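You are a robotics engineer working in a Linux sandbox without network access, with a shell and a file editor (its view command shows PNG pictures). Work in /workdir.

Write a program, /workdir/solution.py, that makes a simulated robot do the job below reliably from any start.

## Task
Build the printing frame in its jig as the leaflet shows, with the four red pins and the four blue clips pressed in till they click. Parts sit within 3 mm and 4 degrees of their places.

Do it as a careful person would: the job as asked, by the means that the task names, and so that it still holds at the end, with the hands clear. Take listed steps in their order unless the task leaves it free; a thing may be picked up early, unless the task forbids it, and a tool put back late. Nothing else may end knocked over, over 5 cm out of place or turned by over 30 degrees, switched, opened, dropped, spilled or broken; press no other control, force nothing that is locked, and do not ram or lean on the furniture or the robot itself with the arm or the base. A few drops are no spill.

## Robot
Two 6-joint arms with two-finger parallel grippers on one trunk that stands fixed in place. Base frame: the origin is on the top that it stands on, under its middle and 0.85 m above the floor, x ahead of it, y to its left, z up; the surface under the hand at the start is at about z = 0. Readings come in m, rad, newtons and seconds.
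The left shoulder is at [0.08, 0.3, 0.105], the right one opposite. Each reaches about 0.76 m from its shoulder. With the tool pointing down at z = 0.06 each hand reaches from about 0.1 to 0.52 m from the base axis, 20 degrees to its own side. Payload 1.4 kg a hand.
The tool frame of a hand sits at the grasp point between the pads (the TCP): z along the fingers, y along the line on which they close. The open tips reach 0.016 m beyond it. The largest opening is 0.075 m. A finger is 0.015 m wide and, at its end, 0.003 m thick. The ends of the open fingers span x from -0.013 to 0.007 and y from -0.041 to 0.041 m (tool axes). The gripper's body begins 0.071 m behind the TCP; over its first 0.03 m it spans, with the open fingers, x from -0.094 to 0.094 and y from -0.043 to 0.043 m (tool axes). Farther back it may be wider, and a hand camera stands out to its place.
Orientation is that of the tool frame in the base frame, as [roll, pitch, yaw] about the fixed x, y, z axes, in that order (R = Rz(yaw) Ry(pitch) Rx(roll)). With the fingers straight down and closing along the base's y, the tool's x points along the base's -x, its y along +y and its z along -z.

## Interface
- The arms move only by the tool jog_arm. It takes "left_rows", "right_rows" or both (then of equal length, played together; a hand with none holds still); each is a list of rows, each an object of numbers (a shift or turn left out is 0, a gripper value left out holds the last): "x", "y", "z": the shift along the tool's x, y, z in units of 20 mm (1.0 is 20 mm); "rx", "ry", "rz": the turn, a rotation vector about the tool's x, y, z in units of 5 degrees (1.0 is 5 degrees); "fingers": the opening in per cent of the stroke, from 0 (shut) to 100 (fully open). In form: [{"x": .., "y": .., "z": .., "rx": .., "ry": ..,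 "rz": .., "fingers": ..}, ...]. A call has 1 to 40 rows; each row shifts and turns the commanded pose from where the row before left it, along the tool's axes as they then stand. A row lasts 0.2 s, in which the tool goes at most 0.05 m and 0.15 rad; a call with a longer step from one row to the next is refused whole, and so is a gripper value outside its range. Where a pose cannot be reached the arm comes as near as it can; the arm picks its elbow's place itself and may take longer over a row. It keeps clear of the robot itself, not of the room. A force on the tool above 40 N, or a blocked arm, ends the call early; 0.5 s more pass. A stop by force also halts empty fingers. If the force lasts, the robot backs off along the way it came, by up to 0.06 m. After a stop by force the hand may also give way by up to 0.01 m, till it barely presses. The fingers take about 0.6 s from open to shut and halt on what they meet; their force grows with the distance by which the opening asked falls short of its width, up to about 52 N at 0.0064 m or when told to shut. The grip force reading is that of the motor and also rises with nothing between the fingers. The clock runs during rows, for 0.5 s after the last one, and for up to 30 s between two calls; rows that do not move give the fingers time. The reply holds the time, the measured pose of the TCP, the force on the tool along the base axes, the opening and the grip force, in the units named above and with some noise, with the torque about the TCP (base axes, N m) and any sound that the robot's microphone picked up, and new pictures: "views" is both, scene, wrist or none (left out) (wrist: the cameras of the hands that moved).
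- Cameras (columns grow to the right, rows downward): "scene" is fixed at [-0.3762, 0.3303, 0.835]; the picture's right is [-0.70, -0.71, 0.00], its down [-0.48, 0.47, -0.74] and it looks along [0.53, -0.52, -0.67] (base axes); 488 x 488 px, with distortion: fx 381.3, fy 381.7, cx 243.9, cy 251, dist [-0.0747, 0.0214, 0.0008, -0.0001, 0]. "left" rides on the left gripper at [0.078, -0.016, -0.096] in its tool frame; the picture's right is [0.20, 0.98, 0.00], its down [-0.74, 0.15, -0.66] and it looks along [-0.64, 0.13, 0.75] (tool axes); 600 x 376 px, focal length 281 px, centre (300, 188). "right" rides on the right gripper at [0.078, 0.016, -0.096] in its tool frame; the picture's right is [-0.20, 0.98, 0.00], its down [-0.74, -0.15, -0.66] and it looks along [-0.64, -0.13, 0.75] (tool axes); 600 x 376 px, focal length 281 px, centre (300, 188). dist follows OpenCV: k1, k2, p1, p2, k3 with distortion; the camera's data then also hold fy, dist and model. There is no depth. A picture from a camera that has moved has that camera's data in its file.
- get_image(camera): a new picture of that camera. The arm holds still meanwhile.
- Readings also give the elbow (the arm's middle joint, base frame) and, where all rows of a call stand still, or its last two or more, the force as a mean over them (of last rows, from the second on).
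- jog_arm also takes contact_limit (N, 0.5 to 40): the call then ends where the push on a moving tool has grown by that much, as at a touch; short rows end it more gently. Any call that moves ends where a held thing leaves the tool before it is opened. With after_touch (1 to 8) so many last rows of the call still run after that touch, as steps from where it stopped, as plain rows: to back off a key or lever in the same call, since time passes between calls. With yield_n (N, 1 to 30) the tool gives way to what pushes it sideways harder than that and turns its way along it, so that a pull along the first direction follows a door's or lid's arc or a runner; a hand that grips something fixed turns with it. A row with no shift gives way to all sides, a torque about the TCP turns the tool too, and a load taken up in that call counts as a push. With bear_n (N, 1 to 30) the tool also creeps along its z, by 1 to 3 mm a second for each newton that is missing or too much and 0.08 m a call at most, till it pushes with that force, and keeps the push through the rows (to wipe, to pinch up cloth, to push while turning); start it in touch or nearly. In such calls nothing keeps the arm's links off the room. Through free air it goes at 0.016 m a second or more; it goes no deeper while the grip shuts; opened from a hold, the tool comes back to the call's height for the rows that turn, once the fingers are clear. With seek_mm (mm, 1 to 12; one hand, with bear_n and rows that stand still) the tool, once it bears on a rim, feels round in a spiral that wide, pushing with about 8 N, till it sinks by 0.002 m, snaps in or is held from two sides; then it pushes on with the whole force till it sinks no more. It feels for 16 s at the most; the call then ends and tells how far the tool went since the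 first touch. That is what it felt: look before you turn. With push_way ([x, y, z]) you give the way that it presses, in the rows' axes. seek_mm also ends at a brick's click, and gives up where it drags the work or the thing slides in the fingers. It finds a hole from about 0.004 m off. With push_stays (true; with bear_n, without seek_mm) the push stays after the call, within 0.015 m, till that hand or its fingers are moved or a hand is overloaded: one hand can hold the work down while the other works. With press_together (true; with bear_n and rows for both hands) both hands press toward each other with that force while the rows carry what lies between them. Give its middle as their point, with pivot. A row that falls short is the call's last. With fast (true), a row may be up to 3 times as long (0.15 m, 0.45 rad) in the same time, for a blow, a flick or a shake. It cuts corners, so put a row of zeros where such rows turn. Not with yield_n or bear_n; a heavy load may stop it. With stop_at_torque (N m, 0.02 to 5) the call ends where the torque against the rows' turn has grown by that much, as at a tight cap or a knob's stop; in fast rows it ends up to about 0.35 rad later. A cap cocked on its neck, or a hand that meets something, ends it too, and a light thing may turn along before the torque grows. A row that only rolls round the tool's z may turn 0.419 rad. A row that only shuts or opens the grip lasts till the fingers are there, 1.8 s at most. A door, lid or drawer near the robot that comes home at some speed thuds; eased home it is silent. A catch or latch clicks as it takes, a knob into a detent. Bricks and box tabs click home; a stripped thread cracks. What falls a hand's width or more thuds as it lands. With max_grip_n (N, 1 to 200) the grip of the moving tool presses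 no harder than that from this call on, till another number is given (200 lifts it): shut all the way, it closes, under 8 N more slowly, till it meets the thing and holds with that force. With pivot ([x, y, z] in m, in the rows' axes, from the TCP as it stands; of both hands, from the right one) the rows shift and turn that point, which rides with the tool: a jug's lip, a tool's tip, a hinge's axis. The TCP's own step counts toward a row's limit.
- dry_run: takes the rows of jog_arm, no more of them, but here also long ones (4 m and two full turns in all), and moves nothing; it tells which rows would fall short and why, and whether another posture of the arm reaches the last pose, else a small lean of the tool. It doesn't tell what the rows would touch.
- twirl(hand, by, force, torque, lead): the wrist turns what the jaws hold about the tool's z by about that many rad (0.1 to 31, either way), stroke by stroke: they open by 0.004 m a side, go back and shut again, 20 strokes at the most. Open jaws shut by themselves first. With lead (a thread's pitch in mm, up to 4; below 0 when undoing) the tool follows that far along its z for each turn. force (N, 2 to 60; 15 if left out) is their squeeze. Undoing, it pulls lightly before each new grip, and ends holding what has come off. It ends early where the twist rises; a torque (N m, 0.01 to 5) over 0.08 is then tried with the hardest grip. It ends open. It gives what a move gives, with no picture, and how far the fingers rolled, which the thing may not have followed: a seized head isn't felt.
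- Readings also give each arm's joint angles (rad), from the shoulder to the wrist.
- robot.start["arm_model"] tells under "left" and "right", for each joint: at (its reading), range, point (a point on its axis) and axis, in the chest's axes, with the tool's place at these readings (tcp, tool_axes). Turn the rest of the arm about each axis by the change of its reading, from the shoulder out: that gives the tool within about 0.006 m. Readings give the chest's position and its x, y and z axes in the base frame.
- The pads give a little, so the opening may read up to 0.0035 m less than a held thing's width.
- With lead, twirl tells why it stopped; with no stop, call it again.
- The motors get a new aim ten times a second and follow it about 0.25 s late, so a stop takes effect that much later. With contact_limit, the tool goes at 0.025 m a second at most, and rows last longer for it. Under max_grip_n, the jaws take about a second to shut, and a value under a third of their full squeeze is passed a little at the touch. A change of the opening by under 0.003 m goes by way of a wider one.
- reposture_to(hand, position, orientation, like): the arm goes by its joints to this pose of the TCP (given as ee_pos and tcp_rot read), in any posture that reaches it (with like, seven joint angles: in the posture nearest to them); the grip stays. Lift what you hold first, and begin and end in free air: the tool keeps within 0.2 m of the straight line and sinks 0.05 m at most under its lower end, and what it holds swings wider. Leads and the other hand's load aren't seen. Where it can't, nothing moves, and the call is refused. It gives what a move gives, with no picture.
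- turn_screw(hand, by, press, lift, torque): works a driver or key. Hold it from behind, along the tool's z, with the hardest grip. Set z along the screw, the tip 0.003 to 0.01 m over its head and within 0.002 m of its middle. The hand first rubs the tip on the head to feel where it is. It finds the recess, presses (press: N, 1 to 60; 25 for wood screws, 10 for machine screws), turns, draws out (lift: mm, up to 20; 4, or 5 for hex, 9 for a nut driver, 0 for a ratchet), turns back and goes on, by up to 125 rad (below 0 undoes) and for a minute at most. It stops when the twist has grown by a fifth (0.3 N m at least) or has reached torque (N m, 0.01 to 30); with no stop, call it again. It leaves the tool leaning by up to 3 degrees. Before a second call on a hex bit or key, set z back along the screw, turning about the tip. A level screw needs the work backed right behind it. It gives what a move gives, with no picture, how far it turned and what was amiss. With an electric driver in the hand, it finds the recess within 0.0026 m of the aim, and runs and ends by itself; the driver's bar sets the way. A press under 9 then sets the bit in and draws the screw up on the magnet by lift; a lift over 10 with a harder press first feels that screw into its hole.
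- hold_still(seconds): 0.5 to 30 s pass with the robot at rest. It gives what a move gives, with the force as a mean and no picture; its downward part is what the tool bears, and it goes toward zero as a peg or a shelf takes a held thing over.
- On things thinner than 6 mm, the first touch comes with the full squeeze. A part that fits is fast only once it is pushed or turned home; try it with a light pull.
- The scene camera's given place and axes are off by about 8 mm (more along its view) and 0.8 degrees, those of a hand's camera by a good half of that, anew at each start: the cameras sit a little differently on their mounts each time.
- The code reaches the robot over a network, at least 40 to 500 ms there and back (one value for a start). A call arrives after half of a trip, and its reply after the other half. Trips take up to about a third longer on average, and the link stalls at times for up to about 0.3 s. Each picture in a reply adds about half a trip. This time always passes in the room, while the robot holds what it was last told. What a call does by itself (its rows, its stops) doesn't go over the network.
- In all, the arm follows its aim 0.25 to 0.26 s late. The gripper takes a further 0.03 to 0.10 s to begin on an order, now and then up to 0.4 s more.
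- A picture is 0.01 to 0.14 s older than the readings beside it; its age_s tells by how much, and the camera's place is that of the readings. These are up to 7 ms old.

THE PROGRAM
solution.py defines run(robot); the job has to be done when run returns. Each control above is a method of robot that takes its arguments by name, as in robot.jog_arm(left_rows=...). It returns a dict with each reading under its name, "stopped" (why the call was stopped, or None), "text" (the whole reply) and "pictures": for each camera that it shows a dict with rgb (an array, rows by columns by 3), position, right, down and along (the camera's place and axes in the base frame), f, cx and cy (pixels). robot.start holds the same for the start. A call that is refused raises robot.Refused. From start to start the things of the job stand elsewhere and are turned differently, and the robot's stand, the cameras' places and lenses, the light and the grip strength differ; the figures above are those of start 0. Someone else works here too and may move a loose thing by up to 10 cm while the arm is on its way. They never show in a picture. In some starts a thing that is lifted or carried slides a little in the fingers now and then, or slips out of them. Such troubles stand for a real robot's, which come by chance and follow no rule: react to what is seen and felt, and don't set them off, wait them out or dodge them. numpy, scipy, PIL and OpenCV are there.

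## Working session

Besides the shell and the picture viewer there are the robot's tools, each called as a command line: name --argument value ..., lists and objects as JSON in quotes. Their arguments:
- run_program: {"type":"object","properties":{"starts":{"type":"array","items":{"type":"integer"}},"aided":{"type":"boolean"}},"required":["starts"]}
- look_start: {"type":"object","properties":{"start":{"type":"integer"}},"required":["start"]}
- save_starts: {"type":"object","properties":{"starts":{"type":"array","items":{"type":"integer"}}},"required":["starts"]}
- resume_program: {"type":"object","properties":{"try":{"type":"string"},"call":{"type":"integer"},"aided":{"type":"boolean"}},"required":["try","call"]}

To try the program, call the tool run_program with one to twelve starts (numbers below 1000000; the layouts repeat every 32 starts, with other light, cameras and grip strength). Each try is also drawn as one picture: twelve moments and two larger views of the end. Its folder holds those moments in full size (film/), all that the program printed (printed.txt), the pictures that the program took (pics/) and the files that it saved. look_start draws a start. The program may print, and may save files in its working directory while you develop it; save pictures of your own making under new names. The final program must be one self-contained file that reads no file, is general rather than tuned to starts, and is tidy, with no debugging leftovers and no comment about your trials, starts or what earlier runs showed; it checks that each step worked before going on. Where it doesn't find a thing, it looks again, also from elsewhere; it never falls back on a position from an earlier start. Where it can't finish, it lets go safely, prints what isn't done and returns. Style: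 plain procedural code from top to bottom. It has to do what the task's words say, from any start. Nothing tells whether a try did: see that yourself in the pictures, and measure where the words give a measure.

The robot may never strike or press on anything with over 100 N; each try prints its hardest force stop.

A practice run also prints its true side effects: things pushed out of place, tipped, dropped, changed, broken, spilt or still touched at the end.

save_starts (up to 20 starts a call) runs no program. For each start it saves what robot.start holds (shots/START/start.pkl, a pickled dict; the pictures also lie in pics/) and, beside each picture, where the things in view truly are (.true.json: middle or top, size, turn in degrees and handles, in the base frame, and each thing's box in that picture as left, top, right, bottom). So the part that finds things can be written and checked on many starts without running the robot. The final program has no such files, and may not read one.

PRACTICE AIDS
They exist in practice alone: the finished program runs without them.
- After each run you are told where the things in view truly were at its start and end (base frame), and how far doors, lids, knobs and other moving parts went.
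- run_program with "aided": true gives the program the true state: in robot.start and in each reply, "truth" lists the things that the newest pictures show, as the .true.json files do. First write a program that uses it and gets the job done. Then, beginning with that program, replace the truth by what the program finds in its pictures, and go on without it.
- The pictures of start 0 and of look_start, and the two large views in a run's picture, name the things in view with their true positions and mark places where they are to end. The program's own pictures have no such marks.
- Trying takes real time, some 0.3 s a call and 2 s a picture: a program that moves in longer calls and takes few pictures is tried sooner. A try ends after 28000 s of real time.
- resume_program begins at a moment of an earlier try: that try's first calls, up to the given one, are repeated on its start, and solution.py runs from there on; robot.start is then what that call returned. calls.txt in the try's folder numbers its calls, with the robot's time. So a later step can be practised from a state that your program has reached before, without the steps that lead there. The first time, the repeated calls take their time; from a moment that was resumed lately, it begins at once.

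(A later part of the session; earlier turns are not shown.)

```bash
cd /workdir; cat src/00* src/10* src/25*
```

```text
"""Builds the printing frame in its jig: long bars, short bars, pins, mesh panel, clips.

The arms' readings are some degrees off, so each arm first calibrates itself and its camera
on the jig. Parts are found by colour, measured by fitting their edges in the hand cameras,
and measured again in the fingers before they are set down.

Poses are 4 x 4 matrices in the base frame, lengths are in metres unless MM is beside them.
A part's own frame has x along it, y toward its rebate and z up from its underside.
"""
import itertools
from types import SimpleNamespace

import cv2
import numpy as np
from scipy.optimize import linear_sum_assignment
from scipy.spatial import ConvexHull
from scipy.spatial.transform import Rotation

MM = 0.001
DEG = np.pi / 180


class Stuck(Exception):
    """A step failed for good."""


# ---------------------------------------------------------------- poses

def pose(shift=(0, 0, 0), turn=(0, 0, 0)):
    result = np.eye(4)
    result[:3, :3] = cv2.Rodrigues(np.array(turn, float))[0]
    result[:3, 3] = shift
    return result


def flat_pose(x, y, z, yaw=0.0):
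    return pose((x, y, z), (0, 0, yaw))


def inverse(frame):
    result = np.eye(4)
    result[:3, :3] = frame[:3, :3].T
    result[:3, 3] = -frame[:3, 3] @ frame[:3, :3]
    return result


def between(start, end):
    """Shift and turn from one pose to another, in the axes of the first."""
    step = inverse(start) @ end
    return np.r_[step[:3, 3], Rotation.from_matrix(step[:3, :3]).as_rotvec()]


def nudged(frame, step):
    return frame @ pose(step[:3], step[3:6])


def raised(frame, height):
    return pose((0, 0, height)) @ frame


def placed(frame, points):
    return np.asarray(points, float) @ frame[:3, :3].T + frame[:3, 3]


def yaw_of(frame):
    return np.arctan2(frame[1, 0], frame[0, 0])


def levelled(frame, height):
    return flat_pose(*frame[:2, 3], height, yaw_of(frame))


def tilt_of(frame):
    return np.arccos(np.clip(frame[2, 2], -1, 1))


def length(vector):
    return np.linalg.norm(vector, axis=-1)


# ---------------------------------------------------------------- shapes

def box(x0, x1, y0, y1, z0, z1):
    return np.sort(np.array([(x0, y0, z0), (x1, y1, z1)], float), axis=0) * MM


def box_corners(block):
    return np.array(list(itertools.product(*block.T)))


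def lathe(x, y, profile, sides=36):
    """Points of an upright round body, from (height, radius) pairs."""
    angles = np.arange(sides) * 2 * np.pi / sides
    return np.array([(x + r * np.cos(a), y + r * np.sin(a), z)
                     for z, r in profile for a in angles]) * MM


def walls_of(points):
    """The planes that bound a convex body, as rows (normal, offset)."""
    return np.unique(ConvexHull(points).equations.round(6), axis=0)


def within(points, blocks):
    return np.any([((points > b[0]) & (points < b[1])).all(1) for b in blocks], axis=0)


def face_rims(blocks, pitch):
    """Samples on the rims of the open faces of joined boxes: point, way into the face, normal."""
    axes, samples, hair = np.eye(3), [], 0.1 * MM
    for block, (up, across, along), top, side in itertools.product(
            blocks, itertools.permutations(range(3)), (0, 1), (0, 1)):
        count = max(1, round((block[1, along] - block[0, along]) / pitch))
        points = np.zeros((count, 3))
        points[:, up], points[:, across] = block[top, up], block[side, across]
        points[:, along] = np.linspace(block[0, along], block[1, along], 2 * count + 1)[1::2]
        normal, inward = axes[up] * (2 * top - 1), axes[across] * (1 - 2 * side)
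        covered = within(points + hair * (normal + inward), blocks)
        goes_on = within(points - hair * (normal + inward), blocks)
        walled = within(points + hair * (normal - inward), blocks)
        samples += [(p, inward, normal) for p in points[~covered & (walled | ~goes_on)]]
    return samples


def hole_rim(x, y, z, radius, up, count=20):
    ways = lathe(0, 0, [(0, 1)], count) / MM
    return [((np.array([x, y, z]) + radius * way) * MM, way, np.array([0, 0, up])) for way in ways]


def make_shape(key, blocks=(), rims=(), dots=(), rounds=(), bodies=()):
    """key weighs red, green and blue so that the part's faces outshine what is round them.
    dots are the rims of small spots of another colour, rounds are bodies that are known by their outline."""
    bodies = [box_corners(b) for b in blocks] + list(bodies)
    corners, rims = np.vstack(bodies), np.array([*rims, *dots]).reshape(-1, 3, 3)
    return SimpleNamespace(key=key, rims=rims, is_dot=np.arange(len(rims))[::-1] < len(dots), rounds=rounds,
                           bodies=bodies, solids=[walls_of(body) for body in bodies], corners=corners,
                           skin=np.vstack([corners, rims[::5, 0]]), middle=(corners.min(0) + corners.max(0)) / 2,
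                           size=length(np.ptp(corners, axis=0)) / 2)


PLATE, STOP_TOP, BAR_HEIGHT, LAP, REBATE_FLOOR, PEG_TOP = 16, 25, 24, 12, 20, 33
PEGS = [(x, 3.3) for x in (-68, -32, 32, 68)]
PIN_SHAFT = [(0, 2.1), (4, 3.9), (22, 3.9)]
PIN_HEAD = [(22, 8.2), (23, 8.9), (32, 8.9), (33, 8.2)]
SIGNS = list(itertools.product((1, -1), repeat=2))


def jig_shape():
    stops, rims = [], []
    for sx, sy in SIGNS:
        for (x0, x1, y0, y1), ramp_side in (((133.5, 141, 71.5, 111), (sx, 0, 0)),
                                            ((90, 131, 103.5, 111), (0, sy, 0)),
                                            ((65.5, 94, 58.5, 66.5), (0, -sy, 0))):
            stops.append(box(sx * x0, sx * x1, sy * y0, sy * y1, PLATE, STOP_TOP))
            rims += [r for r in face_rims(stops[-1:], 3 * MM)
                     if r[2][2] > 0 and r[1] @ ramp_side < 0.5]
    return make_shape((1, 1, 1), stops + [box(-145, 145, -115, 115, 0, PLATE)], rims)


def slab_shape(key, long, wide, high, pitch=8):
    blocks = [box(-long / 2, long / 2, -wide / 2, wide / 2, 0, high)]
    return make_shape(key, blocks, face_rims(blocks, pitch * MM))


def long_bar_shape():
    blocks = [box(-130, 130, -15, 15, 0, LAP), box(-99.4, 99.4, -15, 15, LAP, REBATE_FLOOR),
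              box(-99.4, 99.4, -15, 8.8, REBATE_FLOOR, BAR_HEIGHT)]
    rims = face_rims(blocks, 3 * MM)
    for x in (-115, 115):
        rims += hole_rim(x, 0, LAP, 4.5, 1) + hole_rim(x, 0, 0, 4.5, -1)
    return make_shape((1, 0, -1), blocks, rims, [rim for x, y in PEGS for rim in hole_rim(x, y, PEG_TOP, 1.8, 1, 12)],
                      bodies=[lathe(x, y, [(BAR_HEIGHT, 2.8), (PEG_TOP, 1.6)], 6) for x, y in PEGS])


def short_bar_shape():
    blocks = [box(-69.4, 69.4, -15, 15, 0, REBATE_FLOOR), box(-69.4, 69.4, -15, 8.8, REBATE_FLOOR, BAR_HEIGHT),
              box(69.4, 100, -15, 15, LAP, BAR_HEIGHT), box(-69.4, -100, -15, 15, LAP, BAR_HEIGHT)]
    rims = face_rims(blocks, 3 * MM)
    for x in (-85, 85):
        rims += hole_rim(x, 0, BAR_HEIGHT, 4.5, 1) + hole_rim(x, 0, LAP, 4.5, -1)
    return make_shape((1, 0, -1), blocks, rims)


def mesh_shape():
    rim = [box(-98, 98, 61 * s, 75 * s, 0, 4) for s in (1, -1)]
    rim += [box(91 * s, 105 * s, -68, 68, 0, 4) for s in (1, -1)]
    rim += [box(91 * s, 105 * s, -29.5, 29.5, 4, 15) for s in (1, -1)]
    return make_shape((0, 0, 1), rim + [box(-91, 91, -61, 61, 0.5, 1)], face_rims(rim, 4 * MM))


def clip_shape():
    blocks = [box(-30, 30, -11, 11, 0, 10)]
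    rims = face_rims(blocks, 2 * MM)
    for x in (-18, 18):
        rims += hole_rim(x, 0, 10, 3.5, 1) + hole_rim(x, 0, 0, 3.5, -1)
    return make_shape((-1, 0, 1), blocks, rims)


def pin_shape():
    return make_shape((1, -1, 0), rounds=[lathe(0, 0, PIN_SHAFT), lathe(0, 0, PIN_HEAD)],
                      bodies=[lathe(0, 0, PIN_SHAFT, 12), lathe(0, 0, PIN_HEAD, 18)])


SHAPES = {"jig": jig_shape(), "plate": slab_shape((2, -1, -1), 290, 230, PLATE),
          "long bar": long_bar_shape(), "short bar": short_bar_shape(), "mesh": mesh_shape(),
          "clip": clip_shape(), "pin": pin_shape(), "pin rack": slab_shape((1, 0, -1), 200, 30, 24, 4)}
BOARD = 8 * MM

# Colours as hue, the hue's leeway, least and most saturation, and the chroma that counts in full.
BROWN, WOOD, GREEN = (10, 22, 0.13, 0.6, 8), (36, 11, 0.3, 0.8, 30), (125, 55, 0.05, 0.3, 4)
BLUE, RED, YELLOW = (223, 13, 0.35, 1.1, 140), (0, 13, 0.45, 1.1, 130), (50, 9, 0.5, 1.1, 60)


def kind_facts(count, colour, patch, levels, leaning):
    """How many there are, the patch that they show from above and how high over the ground,
    and how far they may lean about x and y."""
    return SimpleNamespace(count=count, colour=colour, patch=np.array(patch) * MM, levels=np.array(levels) * MM,
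                           doubt=np.r_[6 * MM, 6 * MM, 5 * MM, leaning, 0.1])


KINDS = {"long bar": kind_facts(2, WOOD, (260, 30), [20], (0.15, 0.03)),
         "short bar": kind_facts(2, WOOD, (200, 30), [22], (0.15, 0.03)),
         "pin": kind_facts(4, RED, (18, 18), [29, 9], (0.2, 0.2)),
         "mesh": kind_facts(1, YELLOW, (182, 122), [4], (0.03, 0.03)),
         "clip": kind_facts(4, BLUE, (60, 22), [9], (0.2, 0.12)),
         "pin rack": kind_facts(1, WOOD, (200, 30), [24], (0.002, 0.002))}


def new_part(kind, frame):
    """seat is the place in the frame that the part has been put in, if any; home tells that it is done."""
    return SimpleNamespace(kind=kind, shape=SHAPES[kind], pose=frame, seat=None, home=False, failures=0)


def middle(part):
    return placed(part.pose, part.shape.middle)
# ---------------------------------------------------------------- moving

FRICTION = np.array([8, 2.5, 13, 21, 18, 15.5]) * 1e-3
FRICTION_PER_LEVER = np.array([0, 66, 18, 0, 0, 0]) * 1e-3
DROOP_PER_LEVER = np.array([0, -9, -13, 0, -38, 0]) * 1e-3
STIFFNESS = np.array([80, 80, 80, 10, 10, 10])
SMALLEST_TURN = np.array([0.8, 0.8, 0.8, 1.5, 1.5, 2.5]) * 1e-3
CLEAR_HEIGHT, CARRY_HEIGHT = 80 * MM, 66 * MM


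def tool_reading(arm, reply):
    turn = Rotation.from_euler("xyz", reply[arm.name + "_tcp_rot"])
    return pose(reply[arm.name + "_ee_pos"], turn.as_rotvec())


def camera_reading(picture):
    turn = Rotation.from_matrix(np.column_stack([picture[k] for k in ("right", "down", "along")]))
    return pose(picture["position"], turn.as_rotvec())


def take_readings(arm, reply):
    arm.reply = reply
    arm.readings = plain_joints(arm, tool_reading(arm, reply))
    arm.gap = reply[arm.name + "_finger_gap"]
    arm.picture = (reply.get("pictures") or {}).get(arm.name)


def new_arm(robot, name):
    """aim is the joints' command, bias what it needs beyond their friction, load what the hand holds."""
    arm = SimpleNamespace(robot=robot, name=name, side=1 if name == "left" else -1, errors=USUAL_ERRORS.copy(),
                          way=np.zeros(6), bias=np.zeros(6), load=None, grip=None, planned_grip=None,
                          picked_at=None, parked=False, walls=None)
    take_readings(arm, robot.start)
    arm.aim = arm.readings.copy()
    arm.mount = inverse(tool_reading(arm, robot.start)) @ camera_reading(robot.start["pictures"][name])
    return arm


def lead(arm, angles):
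    """How far the aim has to be ahead of the joints for them to go on turning."""
    lever = levers(arm, angles)
    return arm.bias + DROOP_PER_LEVER * lever + arm.way * (FRICTION + FRICTION_PER_LEVER * np.abs(lever))


def regain(arm):
    """Sets the command to where the arm stands, after a call that has left it elsewhere."""
    reply, arm.aim = arm.reply, arm.readings
    try:
        take_readings(arm, arm.robot.reposture_to(hand=arm.name, position=reply[arm.name + "_ee_pos"],
                                                  orientation=reply[arm.name + "_tcp_rot"],
                                                  like=reply[arm.name + "_joint angles"]))
    except arm.robot.Refused:
        arm.aim = arm.readings + lead(arm, arm.readings)


def send(arm, aims, opening=None, picture=False, rest=1, **options):
    """Plays joint aims as rows, one row each unless the step is too long. Raises Stuck if they are cut short."""
    rows, frame, arm.parked = [], links(arm, arm.aim)[-1], False
    for begin, end in zip([arm.aim, *aims], aims):
        halves = np.array([links(arm, aim)[-1] for aim in np.linspace(begin, end, 3)])
        step = np.abs([between(*halves[:2]), between(*halves[1:])]).max(0) * 2
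        for aim in np.linspace(begin, end, int(max(length(step[:3]) / 0.04, length(step[3:]) / 0.125)) + 2)[1:]:
            step, frame = between(frame, links(arm, aim)[-1]), links(arm, aim)[-1]
            rows.append(dict(zip(("x", "y", "z", "rx", "ry", "rz"), np.r_[step[:3] / 0.02, step[3:] / (5 * DEG)].tolist())))
    rows += [{"x": 0} for _ in range(rest)]
    if opening is not None:
        rows[0]["fingers"] = float(np.clip(100 * opening / STROKE, 0, 100))
    for first in range(0, len(rows), 40):
        views = "wrist" if picture and first + 40 >= len(rows) else "none"
        take_readings(arm, arm.robot.jog_arm(**{arm.name + "_rows": rows[first:first + 40]}, views=views, **options))
        trouble = arm.reply["stopped"] or ("short by" in arm.reply["text"] and "it could not follow")
        if trouble:
            regain(arm)
            raise Stuck(f"the {arm.name} arm was stopped: {trouble}")
    arm.aim = aims[-1] if len(aims) else arm.aim


def drive(arm, path, free=True, **options):
    """Takes the joints through these true angles, each aimed ahead by its friction.

    A free move is one that should touch nothing: its error goes into the bias.
    """
    aims, here, turned = [arm.aim], angles_of(arm), np.zeros(6, bool)
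    for angles in path:
        turning = np.abs(angles - here) > SMALLEST_TURN
        arm.way, here = np.where(turning, np.sign(angles - here), arm.way), np.where(turning, angles, here)
        readings = here - joint_errors(arm, arm.errors, here - arm.errors[ZERO], arm.way)
        aims.append(np.where(turning, np.clip(readings + lead(arm, here), *JOINT_RANGE), aims[-1]))
        turned |= turning
    send(arm, aims[1:], **options)
    if free:
        arm.bias = np.clip(arm.bias + 0.25 * turned * np.clip(here - angles_of(arm), -0.015, 0.015), -0.02, 0.02)


def eased(count):
    return (1 - np.cos(np.linspace(0, np.pi, count + 1)[1:])) / 2


def line(arm, begin, end, pace=12 * MM):
    """True angles along the straight line between two tool poses, as far as it can be reached."""
    step = between(begin, end)
    way = max(length(step[:3]), 0.2 * length(step[3:]))
    if way < 0.1 * MM:
        return []
    path = angles_for(arm, np.array([nudged(begin, step * share) for share in eased(int(way / pace) + 2)]))
    return list(itertools.takewhile(lambda angles: np.isfinite(angles).all(), path))


def miss(arm, tool):
    """How far the worst point of the load, or else of the fingertips, is from where this tool pose would have it.
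    Height counts half."""
    points = placed(arm.grip, arm.load.shape.corners) if arm.load else box_corners(box(-15, 15, -15, 15, 0, 15))
    return length((placed(tool, points) - placed(tool_of(arm), points)) * (1, 1, 0.5)).max()


def settle(arm, tool, within, tries, free=True):
    for _ in range(tries):
        if miss(arm, tool) < within:
            break
        drive(arm, line(arm, tool_of(arm), tool, 6 * MM), free)


def bulk(arm):
    """Points on the hand and on what it holds, in the tool frame."""
    points = hand_skin(arm.gap)
    return np.vstack([points, placed(arm.grip, arm.load.shape.skin)]) if arm.load else points


def lifted_clear(arm, angles, points, height):
    """These angles, or the like with the tool raised until none of the points is under that height."""
    for _ in range(30):
        tool = tool_at(arm, angles)
        lack = height - lowest(tool, points)
        if lack < 0.5 * MM:
            break
        higher = angles_for(arm, raised(tool, min(lack, 10 * MM)))
        angles = higher if joint_room(arm, higher) > 0.02 else angles - (0, 0.02, 0, 0, 0, 0)
    return angles


def crossing(arm, begin, end, points, height):
    """A way between two postures above that height, bowed in or out as far as the walls ask."""
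    shares = eased(int(np.abs((end - begin) * (2, 2, 2, 1, 1, 1)).max() / (0.07 if arm.load else 0.1)) + 2)[:, None]
    walls, tried = widened(arm.walls, 12), []
    for bow in (0, -0.2, 0.2, -0.4, 0.4, -0.7):
        path = begin + (end - begin) * shares + bow * np.sin(np.pi * shares) * (0, 1, -1.35, 0.35, 0, 0)
        path = [lifted_clear(arm, angles, points, height) for angles in path]
        depth = clash(walls, np.array([tool_at(arm, angles) for angles in path]), points)
        tried.append((np.clip(depth, 0, 0.03).sum() + 0.05 * abs(bow), path))
        if depth.max() < 0:
            break
    return min(tried, key=lambda t: t[0])[1]


def travel(arm, tool, **options):
    """Up, across and down to a tool pose."""
    points, goal = bulk(arm), angles_for(arm, tool)
    if joint_room(arm, goal) < 0:
        raise Stuck(f"the {arm.name} arm cannot reach")
    height = CARRY_HEIGHT if arm.load else CLEAR_HEIGHT
    begin, end = (lifted_clear(arm, angles, points, height) for angles in (angles_of(arm), goal))
    path = line(arm, tool_of(arm), tool_at(arm, begin), 20 * MM) + crossing(arm, begin, end, points, height)
    drive(arm, path + line(arm, tool_at(arm, end), tool), **options)


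def park(arm):
    if not arm.parked:
        travel(arm, tool_at(arm, np.array([1.3 * arm.side, 0.1, 1.35, 1.3, np.pi / 2, 0])))
        arm.parked = True


def make_way(job, arm):
    for other in job.arms:
        if other is not arm:
            park(other)
```

```bash
cd /workdir; cat src/50* src/60*
```

```text
# ---------------------------------------------------------------- choosing grasps and goals

HOVER, LET_GO_GAP, DETOUR = 45 * MM, 8 * MM, 6.0


def pinch(point, spin, tilt, depth):
    """The tool's pose in a part's frame when the pads close on a point with the tips that far beyond it."""
    pad_middle = np.array([2.35 - depth / 3, 0, TIP / MM - depth]) * MM
    return flat_pose(*np.multiply(point, MM), spin * DEG) @ pose(turn=(0, np.pi + tilt * DEG, 0)) @ pose(-pad_middle)


def grasp_table(pinches, depths):
    """All grasps that follow from (point, spin, tilt, width, cost), less deep or less open at a further cost."""
    rows = [(pinch(point, spin, tilt, depth), width * MM, min((width + extra) * MM, STROKE),
             cost + 0.8 * (depth < max(depths)) + 0.6 * (extra < 16))
            for point, spin, tilt, width, cost in pinches for depth in depths for extra in (16, 8)]
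    return SimpleNamespace(**dict(zip(("poses", "widths", "openings", "costs"), map(np.array, zip(*rows)))))


TILTS = (0, 10, -10, 20, -20, 28, -28, 35, -35)
GRASPS = {
    "long bar": grasp_table([((x, 0, 12), spin, tilt, 30, abs(x) / 25)
                             for x in (0, 22, -22, 45, -45) for spin in (0, 180) for tilt in TILTS], (6, 2)),
    "short bar": grasp_table([((x * side, 0, 12), spin, tilt, 30, abs(x - 44) / 15) for x in (44, 20, 0, -25)
                              for spin, side in ((0, -1), (180, 1)) for tilt in TILTS], (6, 2)),
    "mesh": grasp_table([((x, 0, 10), spin, tilt, 14, 0) for x in (98, -98) for spin in (90, -90) for tilt in TILTS], (4, 2)),
    "clip": grasp_table([((0, 0, 5), spin, tilt, 60 if spin % 180 else 22, 1.5 * bool(spin % 180))
                         for spin in (0, 90, 180, 270) for tilt in TILTS], (3, 1)),
    "pin": grasp_table([((0, 0, 27.5), spin, tilt, 18, 0) for spin in range(0, 360, 30) for tilt in TILTS]
                       + [((0, 0, 27.5), spin, side * tilt, 18, 0)
                          for spin in (90, 270) for side in (1, -1) for tilt in range(40, 155, 5)], (4.5, 2.5))}
SAME_TURNED = {"long bar": 1, "short bar": 1, "mesh": 2, "clip": 2, "pin": 18}


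def way_in(shifts, leeway, depth, catch=0):
    """The shifts from its goal through which a part goes in, how far off and how high it may then be,
    and how far above its seat it rests until it is pressed."""
    return SimpleNamespace(shifts=np.array(shifts) * MM, leeway=leeway * MM, depth=depth * MM, catch=catch * MM)


WAYS_IN = {"long bar": way_in([(0, 0.8, 13), (0, 0.8, 2), (0, -1.5, 1), (0, -1.2, -1.5)], 2.8, 4.5),
           "short bar": way_in([(0, -2, 16), (0, -2, 2), (0, 0.3, 1), (0, 0.3, -1.5)], 2.8, 4.5),
           "pin": way_in([(0, 0, 17.5), (0, 0, -3)], 4, 6, catch=8.5),
           "mesh": way_in([(0, 0, 8), (0, 0, -2)], 2.2, 2.6),
           "clip": way_in([(0, 0, 8), (0, 0, -3)], 1.6, 3, catch=5)}


def backed_off(tools, distance):
    """Tool poses moved as nearly straight up as the plane of the pads allows."""
    result, way = tools.copy(), (0, 0, 1) - tools[..., :3, 1] * tools[..., 2:3, 1]
    result[..., :3, 3] += distance * way / (length(way)[..., None] + 1e-9)
    return result


def room_round(job, part):
    """Maps of what the hand must not touch when it handles this part, and of what it had better keep off."""
    solid = np.maximum(relief([job.jig] + [other for other in job.parts if other is not part]), job.arms[0].walls)
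    ground = np.maximum(solid, job.ground)
    return SimpleNamespace(hard=widened(solid, 1), soft=widened(ground, 3) + 1.5 * MM, ground=ground)


def pose_costs(arm, tools, gaps, room, leeway=0.0):
    """How awkward each tool pose is: endless where the arm cannot get there or the hand would hit something."""
    shape, gaps = tools.shape[:-2], np.broadcast_to(gaps, tools.shape[:-2]).ravel()
    tools = tools.reshape(-1, 4, 4)
    angles = angles_for(arm, tools)
    margin = np.minimum(joint_room(arm, angles), joint_room(arm, angles_for(arm, backed_off(tools, HOVER))) + 0.03)
    tilt = np.arccos(np.clip(-tools[:, 2, 2], -1, 1))
    slant = np.arccos(tools[:, 2, :3] @ arm.mount[:3, 3] / length(arm.mount[:3, 3]))
    costs, possible = np.full(len(tools), np.inf), np.flatnonzero((margin > 0.05) & (tilt < 62 * DEG) & ~crowds(arm, tools))
    for some in np.array_split(possible, len(possible) // 1000 + 1):
        skin = hand_skin(gaps[some])
        free = clash(room.hard, tools[some], skin) < leeway
        some, skin = some[free], skin[free]
        costs[some] = (0.3 * np.clip(clash(room.soft, tools[some], skin) / MM, 0, 10) + 0.06 / margin[some]
                       + 3 * tilt[some] ** 2 + 5 * np.clip(slant[some] - 0.7, 0, None) ** 2 + 0.1 * angles[some, 5] ** 2)
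    return costs.reshape(shape)


def plan_costs(arm, kind, starts, goals, room):
    """For each start pose and each grasp: the cost of picking the part up so and taking it to the best goal."""
    grasps = GRASPS[kind]
    costs = pose_costs(arm, starts[:, None] @ grasps.poses, grasps.openings, room) + grasps.costs
    usable = np.isfinite(costs).any(0)
    ends = np.array([goal.pose for goal in goals])[:, None] @ grasps.poses[usable]
    placing = pose_costs(arm, ends, grasps.widths[usable] + LET_GO_GAP, room)
    costs[:, usable] += np.min([row * (1.5 if goal.seat else 0.5) + goal.cost for row, goal in zip(placing, goals)], 0)
    return costs


def seat_goals(seat, cost=0.0):
    """The poses in which a part may be let go in a seat."""
    turns = np.arange(SAME_TURNED[seat.kind]) * 2 * np.pi / SAME_TURNED[seat.kind]
    offsets = [seat.offset @ flat_pose(0, 0, WAYS_IN[seat.kind].catch, turn) for turn in turns]
    return [SimpleNamespace(pose=seat.base.pose @ offset, seat=seat, offset=offset, cost=cost) for offset in offsets]


def resting_places(part, room, count=14):
    """Poses in which the part could lie free on a board or on the jig's plate, well spread."""
    low, high = -widened(-room.ground, 30)[::15, ::15], widened(room.ground, 30)[::15, ::15]
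    flat = (high - low < MM) & (low > BOARD / 2) & (high < (PLATE + 1) * MM)
    places = np.c_[MAP_X[::15, ::15][flat], MAP_Y[::15, ::15][flat], high[flat]]
    lying = pose(turn=(np.pi / 2 * (part.kind == "pin"), 0, 0)) @ pose(-part.shape.middle)
    lying = raised(lying, -lowest(lying, part.shape.corners))
    frames = np.array([[flat_pose(*place, turn * DEG) @ lying for turn in range(0, 360, 15)] for place in places])
    if not len(frames):
        return frames
    free = clash(widened(room.ground, 5), frames, part.shape.skin) < 0.5 * MM
    chosen, worth = [], free.sum(1) / 24.0
    for _ in range(count):
        chosen.append(worth.argmax())
        worth = np.minimum(worth, 8 * length(places - places[chosen[-1]]))
    chosen = np.unique(chosen)
    return frames[chosen][free[chosen]]


def station_goals(job, part, seats, room):
    """Places to put a part down on the way, from which another grasp or the other arm gets it into the first seat."""
    goals = [SimpleNamespace(pose=frame, seat=None, cost=DETOUR) for frame in resting_places(part, room)]
    rests = [goal.pose for goal in goals]
    if part.kind == "pin":
        if part.pose[2, 2] < -0.5:
            for goal in goals:
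                goal.pose = raised(goal.pose @ pose(turn=(18 * DEG, 0, 0)), 9 * MM)
        for seat in seats[1:]:
            goals += seat_goals(seat, DETOUR)
            rests += [tidied("pin", goals[-1].pose)] * SAME_TURNED["pin"]
    if goals:
        onward = np.min([plan_costs(arm, part.kind, np.array(rests), seat_goals(seats[0]), room).min(1) for arm in job.arms], 0)
        for goal, cost in zip(goals, onward):
            goal.cost += min(cost, 30)
    return goals


def best_grasp(arms, part, goals, room):
    """The cost, arm and number of the best grasp for taking a part to one of the goals."""
    costs = np.array([plan_costs(arm, part.kind, part.pose[None], goals, room)[0] for arm in arms])
    which, grasp = np.unravel_index(costs.argmin(), costs.shape)
    return costs.min(), arms[which], grasp


def choose_part(job, parts, seats):
    """The loose part that suits the first seat best, given that the others are needed for the other seats."""
    if not parts:
        raise Stuck(f"no loose {seats[0].kind} was found")
    rooms = [room_round(job, part) for part in parts]
    costs = np.array([[best_grasp(job.arms, part, seat_goals(seat), room)[0] for part, room in zip(parts, rooms)]
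                      for seat in seats[:len(parts)]])
    costs = np.minimum(costs, 25) + [8 * part.failures for part in parts] * (np.arange(len(costs)) == 0)[:, None]
    return parts[linear_sum_assignment(costs)[1][0]]


def plan(job, part, seats, arms):
    """The arm, grasp and goals for taking a part into the first seat, by way of a station if that is better."""
    room, goals = room_round(job, part), seat_goals(seats[0])
    cost, arm, grasp = best_grasp(arms, part, goals, room)
    if cost > DETOUR + 3:
        goals += station_goals(job, part, seats, room)
        cost, arm, grasp = best_grasp(arms, part, goals, room)
    if not np.isfinite(cost):
        raise Stuck(f"no way to grasp the {part.kind} was found")
    return SimpleNamespace(arm=arm, grasp=grasp, goals=goals, room=room, cost=cost)


def best_goal(job, arm, seats, course):
    """The best goal for the part as it really sits in the fingers."""
    def costs(goals):
        tools = np.array([goal.pose for goal in goals]) @ inverse(arm.grip)
        placing = pose_costs(arm, tools, arm.gap + LET_GO_GAP, course.room, 2.5 * MM)
        placing += 0.02 * length(np.nan_to_num(angles_for(arm, tools) - angles_of(arm)))
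        return [cost * (1.5 if goal.seat else 0.5) + goal.cost for cost, goal in zip(placing, goals)]
    goals = course.goals
    if min(costs(goals)) > course.cost + DETOUR:
        goals = seat_goals(seats[0]) + station_goals(job, arm.load, seats, course.room)
    if not np.isfinite(min(costs(goals))):
        raise Stuck(f"the {arm.load.kind} cannot be set down as it is held")
    return goals[np.argmin(costs(goals))]


# ---------------------------------------------------------------- the seats

def new_seat(kind, base, offset):
    """A place for a part: a pose in the frame of the jig or of the bar that takes it."""
    return SimpleNamespace(kind=kind, base=base, offset=offset)


def seat_pose(seat):
    return seat.base.pose @ seat.offset


def seats_for(job, kind):
    """The seats for a kind of part as the frame now stands, in the order in which they are filled."""
    in_jig = inverse(job.jig.pose)
    long_bars, short_bars = (stock(job, bars) for bars in ("long bar", "short bar"))
    if kind == "long bar":
        seats = [new_seat(kind, job.jig, flat_pose(0, 0, PLATE * MM, turn) @ pose((0, -85.8 * MM, 0))) for turn in (0, np.pi)]
    elif kind == "short bar":
        holes = np.vstack([placed(in_jig @ bar.pose, [(x * MM, 0, 0) for x in (-115, 115)]) for bar in long_bars])
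        seats = []
        for side in (1, -1):
            first, last = sorted(holes[holes[:, 0] * side > 0], key=lambda hole: hole[1] * side)
            frame = flat_pose(*(first + last)[:2] / 2, PLATE * MM, np.arctan2(*(last - first)[1::-1]))
            seats.append(new_seat(kind, job.jig, frame @ pose((0, -0.3 * MM, 0))))
    elif kind == "pin":
        seats = [new_seat(kind, bar, pose((x * MM, 0, 2 * MM))) for bar in short_bars for x in (-85, 85)]
    elif kind == "mesh":
        x, y = (np.mean([(in_jig @ bar.pose)[k, 3] for bar in bars]) for k, bars in enumerate((short_bars, long_bars)))
        yaw = np.mean([np.arctan(np.tan(yaw_of(in_jig @ bar.pose))) for bar in long_bars])
        seats = [new_seat(kind, job.jig, flat_pose(x, y, (PLATE + REBATE_FLOOR) * MM, yaw))]
    else:
        seats = [new_seat(kind, bar, pose(np.array([x, PEGS[0][1], BAR_HEIGHT]) * MM)) for bar in long_bars for x in (-50, 50)]
    return sorted(seats, key=lambda seat: seat_pose(seat)[1, 3] - 0.3 * seat_pose(seat)[0, 3])
# ---------------------------------------------------------------- measuring at close range

def others_than(job, part):
    return [other for other in [job.jig, *job.parts] if other is not part]


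def refit(job, view, part, guess, doubt, reaches=(7, 16, 35), enough=0.8):
    """Fits a part near where it is thought to be, casting wider if need be."""
    fits = []
    for reach in reaches:
        fits.append(best_fit(part.kind, [view], [guess], doubt * max(1, reach / 10), reach, others_than(job, part), enough - 0.1))
        if fits[-1].quality > enough:
            break
    return max(fits, key=lambda seen: seen.quality)


def anchor(job, view):
    """Corrects a view's poses by where it shows the jig, and returns what takes them back to the arm's."""
    seen = refit(job, view, job.jig, job.jig.pose, np.array([1.5, 1.5, 1.5, 5, 5, 5]) * 1e-3, (6, 12))
    drift = seen.pose @ inverse(job.jig.pose) if is_good(seen) else np.eye(4)
    view.tool, view.camera = inverse(drift) @ view.tool, inverse(drift) @ view.camera
    return drift


def measure_grip(job, arm, view):
    """Notes how the load sits in the fingers. It lies flat between the pads, but may slide or swing along them."""
    slip = between(np.eye(4), arm.grip @ inverse(arm.planned_grip)) * (1, 0, 1, 0, 1, 0)
    guess = nudged(np.eye(4), slip) @ arm.planned_grip
    doubt = carried_over(guess) * (2.5 * MM, 1 * MM, 2.5 * MM, 0.005 if "bar" in arm.load.kind else 0.03, 0.08, 0.02)
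    seen = refit(job, view, arm.load, view.tool @ guess, doubt, enough=0.65)
    if arm.gap < 4 * MM or not is_good(seen, 0.42, 7):
        raise Stuck(f"the {arm.load.kind} is not seen in the fingers")
    arm.load.pose, arm.grip = seen.pose, inverse(view.tool) @ seen.pose


def lose(job, part):
    """Gives up a part's pose, so that it will be searched for."""
    job.parts[:] = [other for other in job.parts if other is not part]
    job.last_loss = middle(part)[:2]


def sits(kind, place, frame):
    """Whether a part with this pose has gone into its place."""
    corners = SHAPES[kind].corners if kind != "pin" else np.array([(0, 0, 2), (0, 0, 27)]) * MM
    turns = np.arange(SAME_TURNED[kind]) * 2 * np.pi / SAME_TURNED[kind]
    shifts = min((placed(inverse(place) @ frame @ flat_pose(0, 0, 0, turn), corners) - corners for turn in turns),
                 key=lambda shifts: length(shifts).max())
    return np.abs(shifts[:, :2]).max() < WAYS_IN[kind].leeway and np.abs(shifts[:, 2]).max() < WAYS_IN[kind].depth


# ---------------------------------------------------------------- picking up

def pick(job, part, seats):
    """Looks at a part from just above, grasps it, lifts it and measures it in the fingers."""
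    grasps, course = GRASPS[part.kind], plan(job, part, seats, job.arms)
    arm = course.arm
    make_way(job, arm)
    for _ in range(3):
        hover = backed_off(part.pose @ grasps.poses[course.grasp], HOVER)
        travel(arm, hover, opening=grasps.openings[course.grasp], picture=True)
        seen = refit(job, look(arm), part, part.pose, np.r_[3 * MM, 3 * MM, 2 * MM, 0.6 * KINDS[part.kind].doubt[3:]])
        if not is_good(seen):
            lose(job, part)
            raise Stuck(f"the {part.kind} is no longer where it was")
        part.pose = tidied(part.kind, seen.pose)
        course = plan(job, part, seats, [arm])
        tool = part.pose @ grasps.poses[course.grasp]
        if miss(arm, backed_off(tool, HOVER)) < 12 * MM:
            break
    else:
        travel(arm, backed_off(tool, HOVER))
    above = backed_off(tool, 18 * MM)
    drive(arm, line(arm, tool_of(arm), backed_off(tool, 32 * MM)) + line(arm, backed_off(tool, 32 * MM), above),
          opening=grasps.openings[course.grasp])
    settle(arm, above, 1.2 * MM, 3)
    drive(arm, line(arm, tool_of(arm), tool, 5 * MM), free=False)
    settle(arm, tool, 1.2 * MM, 2, free=False)
    send(arm, [], opening=0)
    if abs(arm.gap - grasps.widths[course.grasp]) > 5 * MM:
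        raise Stuck(f"the fingers missed the {part.kind}")
    arm.load, arm.picked_at, part.seat = part, tool_of(arm), None
    arm.grip, arm.planned_grip = inverse(tool_of(arm)) @ part.pose, inverse(grasps.poses[course.grasp])
    drive(arm, line(arm, tool_of(arm), backed_off(tool, 35 * MM), 6 * MM), picture=True)
    measure_grip(job, arm, look(arm))
    return course


# ---------------------------------------------------------------- putting down

def sight_goal(job, arm, goal):
    """Measures the load and its seat in one picture, and returns the goal's pose as this arm has it."""
    view = look(arm)
    measure_grip(job, arm, view)
    drift = anchor(job, view)
    arm.load.pose, base = view.tool @ arm.grip, goal.seat.base
    if base is not job.jig:
        seen = refit(job, view, base, base.pose, np.array([1.2, 1.2, 0.3, 3, 2, 8]) * 1e-3, (4, 8), 0.7)
        if is_good(seen, 0.5):
            base.pose = levelled(seen.pose, base.pose[2, 3])
            return drift @ seen.pose @ goal.offset
    return drift @ base.pose @ goal.offset


def line_up(job, arm, goal, shift):
    """Brings the load to this shift from its goal, with a look from close by. Returns the goal's pose."""
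    for _ in range(4):
        place = sight_goal(job, arm, goal)
        tool = place @ pose(shift) @ inverse(arm.grip)
        if miss(arm, tool) < 3 * MM:
            break
        drive(arm, line(arm, tool_of(arm), tool, 6 * MM), picture=True)
    settle(arm, tool, 0.7 * MM, 6)
    return place


def let_go(arm):
    """Opens the fingers a little and lifts them clear, with a picture."""
    if arm.load:
        arm.load.pose = tool_of(arm) @ arm.grip
    arm.load = None
    send(arm, [], opening=arm.gap + LET_GO_GAP + 3 * MM)
    drive(arm, line(arm, tool_of(arm), backed_off(tool_of(arm), HOVER), 8 * MM), picture=True)


def put_down(job, arm, goal):
    """Takes the load to a free place and lets go of it there."""
    travel(arm, raised(goal.pose, 15 * MM) @ inverse(arm.grip), picture=True)
    measure_grip(job, arm, look(arm))
    drive(arm, line(arm, tool_of(arm), raised(goal.pose, -1 * MM) @ inverse(arm.grip), 4 * MM), free=False)
    let_go(arm)


def put_in(job, arm, goal):
    """Takes the load to its seat, lowers it in, and lets go once it is seen to have gone in."""
    kind = arm.load.kind
    shifts = WAYS_IN[kind].shifts
    travel(arm, raised(goal.pose @ pose(shifts[0]), 14 * MM) @ inverse(arm.grip), picture=True)
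    for _ in range(5):
        place = line_up(job, arm, goal, shifts[0])
        tools = [tool_of(arm)] + [place @ pose(shift) @ inverse(arm.grip) for shift in shifts[1:]]
        drive(arm, sum((line(arm, *pair, 2.5 * MM) for pair in zip(tools, tools[1:])), []), free=False, picture=True)
        place = sight_goal(job, arm, goal)
        if sits(kind, place, tool_of(arm) @ arm.grip):
            return let_go(arm)
        lift = place[2, 3] + shifts[0, 2] + 6 * MM - lowest(tool_of(arm) @ arm.grip, SHAPES[kind].corners)
        drive(arm, line(arm, tool_of(arm), raised(tool_of(arm), max(lift, 6 * MM)), 5 * MM), picture=True)
    raise Stuck(f"the {kind} does not go into its place")


def check_seat(job, view, part, seat):
    """Measures a part that has been let go, and notes whether it sits in its seat."""
    anchor(job, view)
    seen = refit(job, view, part, part.pose, np.array([2, 2, 3, 30, 30, 20]) * 1e-3)
    if not is_good(seen, 0.5):
        lose(job, part)
        raise Stuck(f"the {part.kind} is not seen in its place")
    part.pose, place = seen.pose, raised(seat_pose(seat), WAYS_IN[part.kind].catch)
    if not sits(part.kind, place, part.pose):
        raise Stuck(f"the {part.kind} does not sit in its place")
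    if seat.base is job.jig:
        seen = refit(job, view, part, levelled(part.pose, place[2, 3]), np.array([2, 2, 0.2, 1, 1, 20]) * 1e-3, (4,))
    part.pose, part.seat = levelled(seen.pose, place[2, 3]) if seat.base is job.jig else place, seat


# ---------------------------------------------------------------- pressing

FORCES = (10, 16, 20, 24, 28, 31, 34)
PRESSES = np.array([flat_pose(0, 0, 0, spin * DEG) @ pose(turn=(0, np.pi + tilt * DEG, 0))
                    @ pose((np.clip(tilt / 2, -5, 5) * MM - 2.35 * MM, 0, -TIP - 0.5 * MM))
                    for spin in range(0, 360, 15) for tilt in (0, 6, -6, 12, -12, 20, -20, 28, -28)])


def bearing(arm, angles):
    """How far the aim has to lie beyond these angles for each newton that the fingertips press down."""
    frames = links(arm, angles)
    return -jacobian(frames, placed(frames[-1], (2.35 * MM, 0, TIP)))[2] / STIFFNESS


def top_of(part):
    return pose(placed(part.pose, (0, 0, part.shape.corners[:, 2].max())))


def plan_press(job, part):
    """The arm, and the tool's pose from the part's top, that suit pressing best."""
    room, options = room_round(job, part), []
    for arm in job.arms:
        tools = top_of(part) @ PRESSES
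        for cost, angles, press_pose in zip(pose_costs(arm, tools, 0.0, room), angles_for(arm, tools), PRESSES):
            if np.isfinite(cost) and joint_room(arm, angles + (push := FORCES[-1] * bearing(arm, angles))) > 0.03:
                cost += (length(push[3:]) / 0.12) ** 2 + 1.5 * arm.parked + 0.15 * length(angles - angles_of(arm))
                options.append((cost, arm, press_pose))
    if not options:
        raise Stuck(f"no way to press the {part.kind} was found")
    return min(options, key=lambda option: option[0])[1:]


def press(job, part):
    """Presses a part with the shut fingertips, harder and harder, until it clicks or is felt to be home."""
    arm, press_pose = plan_press(job, part)
    make_way(job, arm)
    travel(arm, raised(top_of(part) @ press_pose, 16 * MM), opening=0, picture=True)
    drift = anchor(job, look(arm))
    tool = drift @ top_of(part) @ press_pose
    home = tool[2, 3] - part.pose[2, 3] + seat_pose(part.seat)[2, 3]
    settle(arm, raised(tool, 6 * MM), 1.2 * MM, 4)
    drive(arm, line(arm, tool_of(arm), raised(tool, -3 * MM), 3 * MM), free=False)
    touching, per_newton, clicked = arm.aim, bearing(arm, angles_of(arm)), False
    for force in FORCES:
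        send(arm, list(np.linspace(arm.aim, touching + force * per_newton, 3)[1:]), rest=2)
        if clicked:
            break
        clicked = "snap" in str(arm.reply.get("heard"))
    send(arm, list(np.linspace(arm.aim, touching + 5 * per_newton, 5)[1:]))
    height = tool_of(arm)[2, 3] - home
    drive(arm, line(arm, tool_of(arm), raised(tool, 25 * MM), 6 * MM), free=False)
    if not clicked and height > 0.3 * WAYS_IN[part.kind].catch:
        raise Stuck(f"the {part.kind} did not click")
    part.pose, part.home = raised(part.pose, seat_pose(part.seat)[2, 3] - part.pose[2, 3]), True
```

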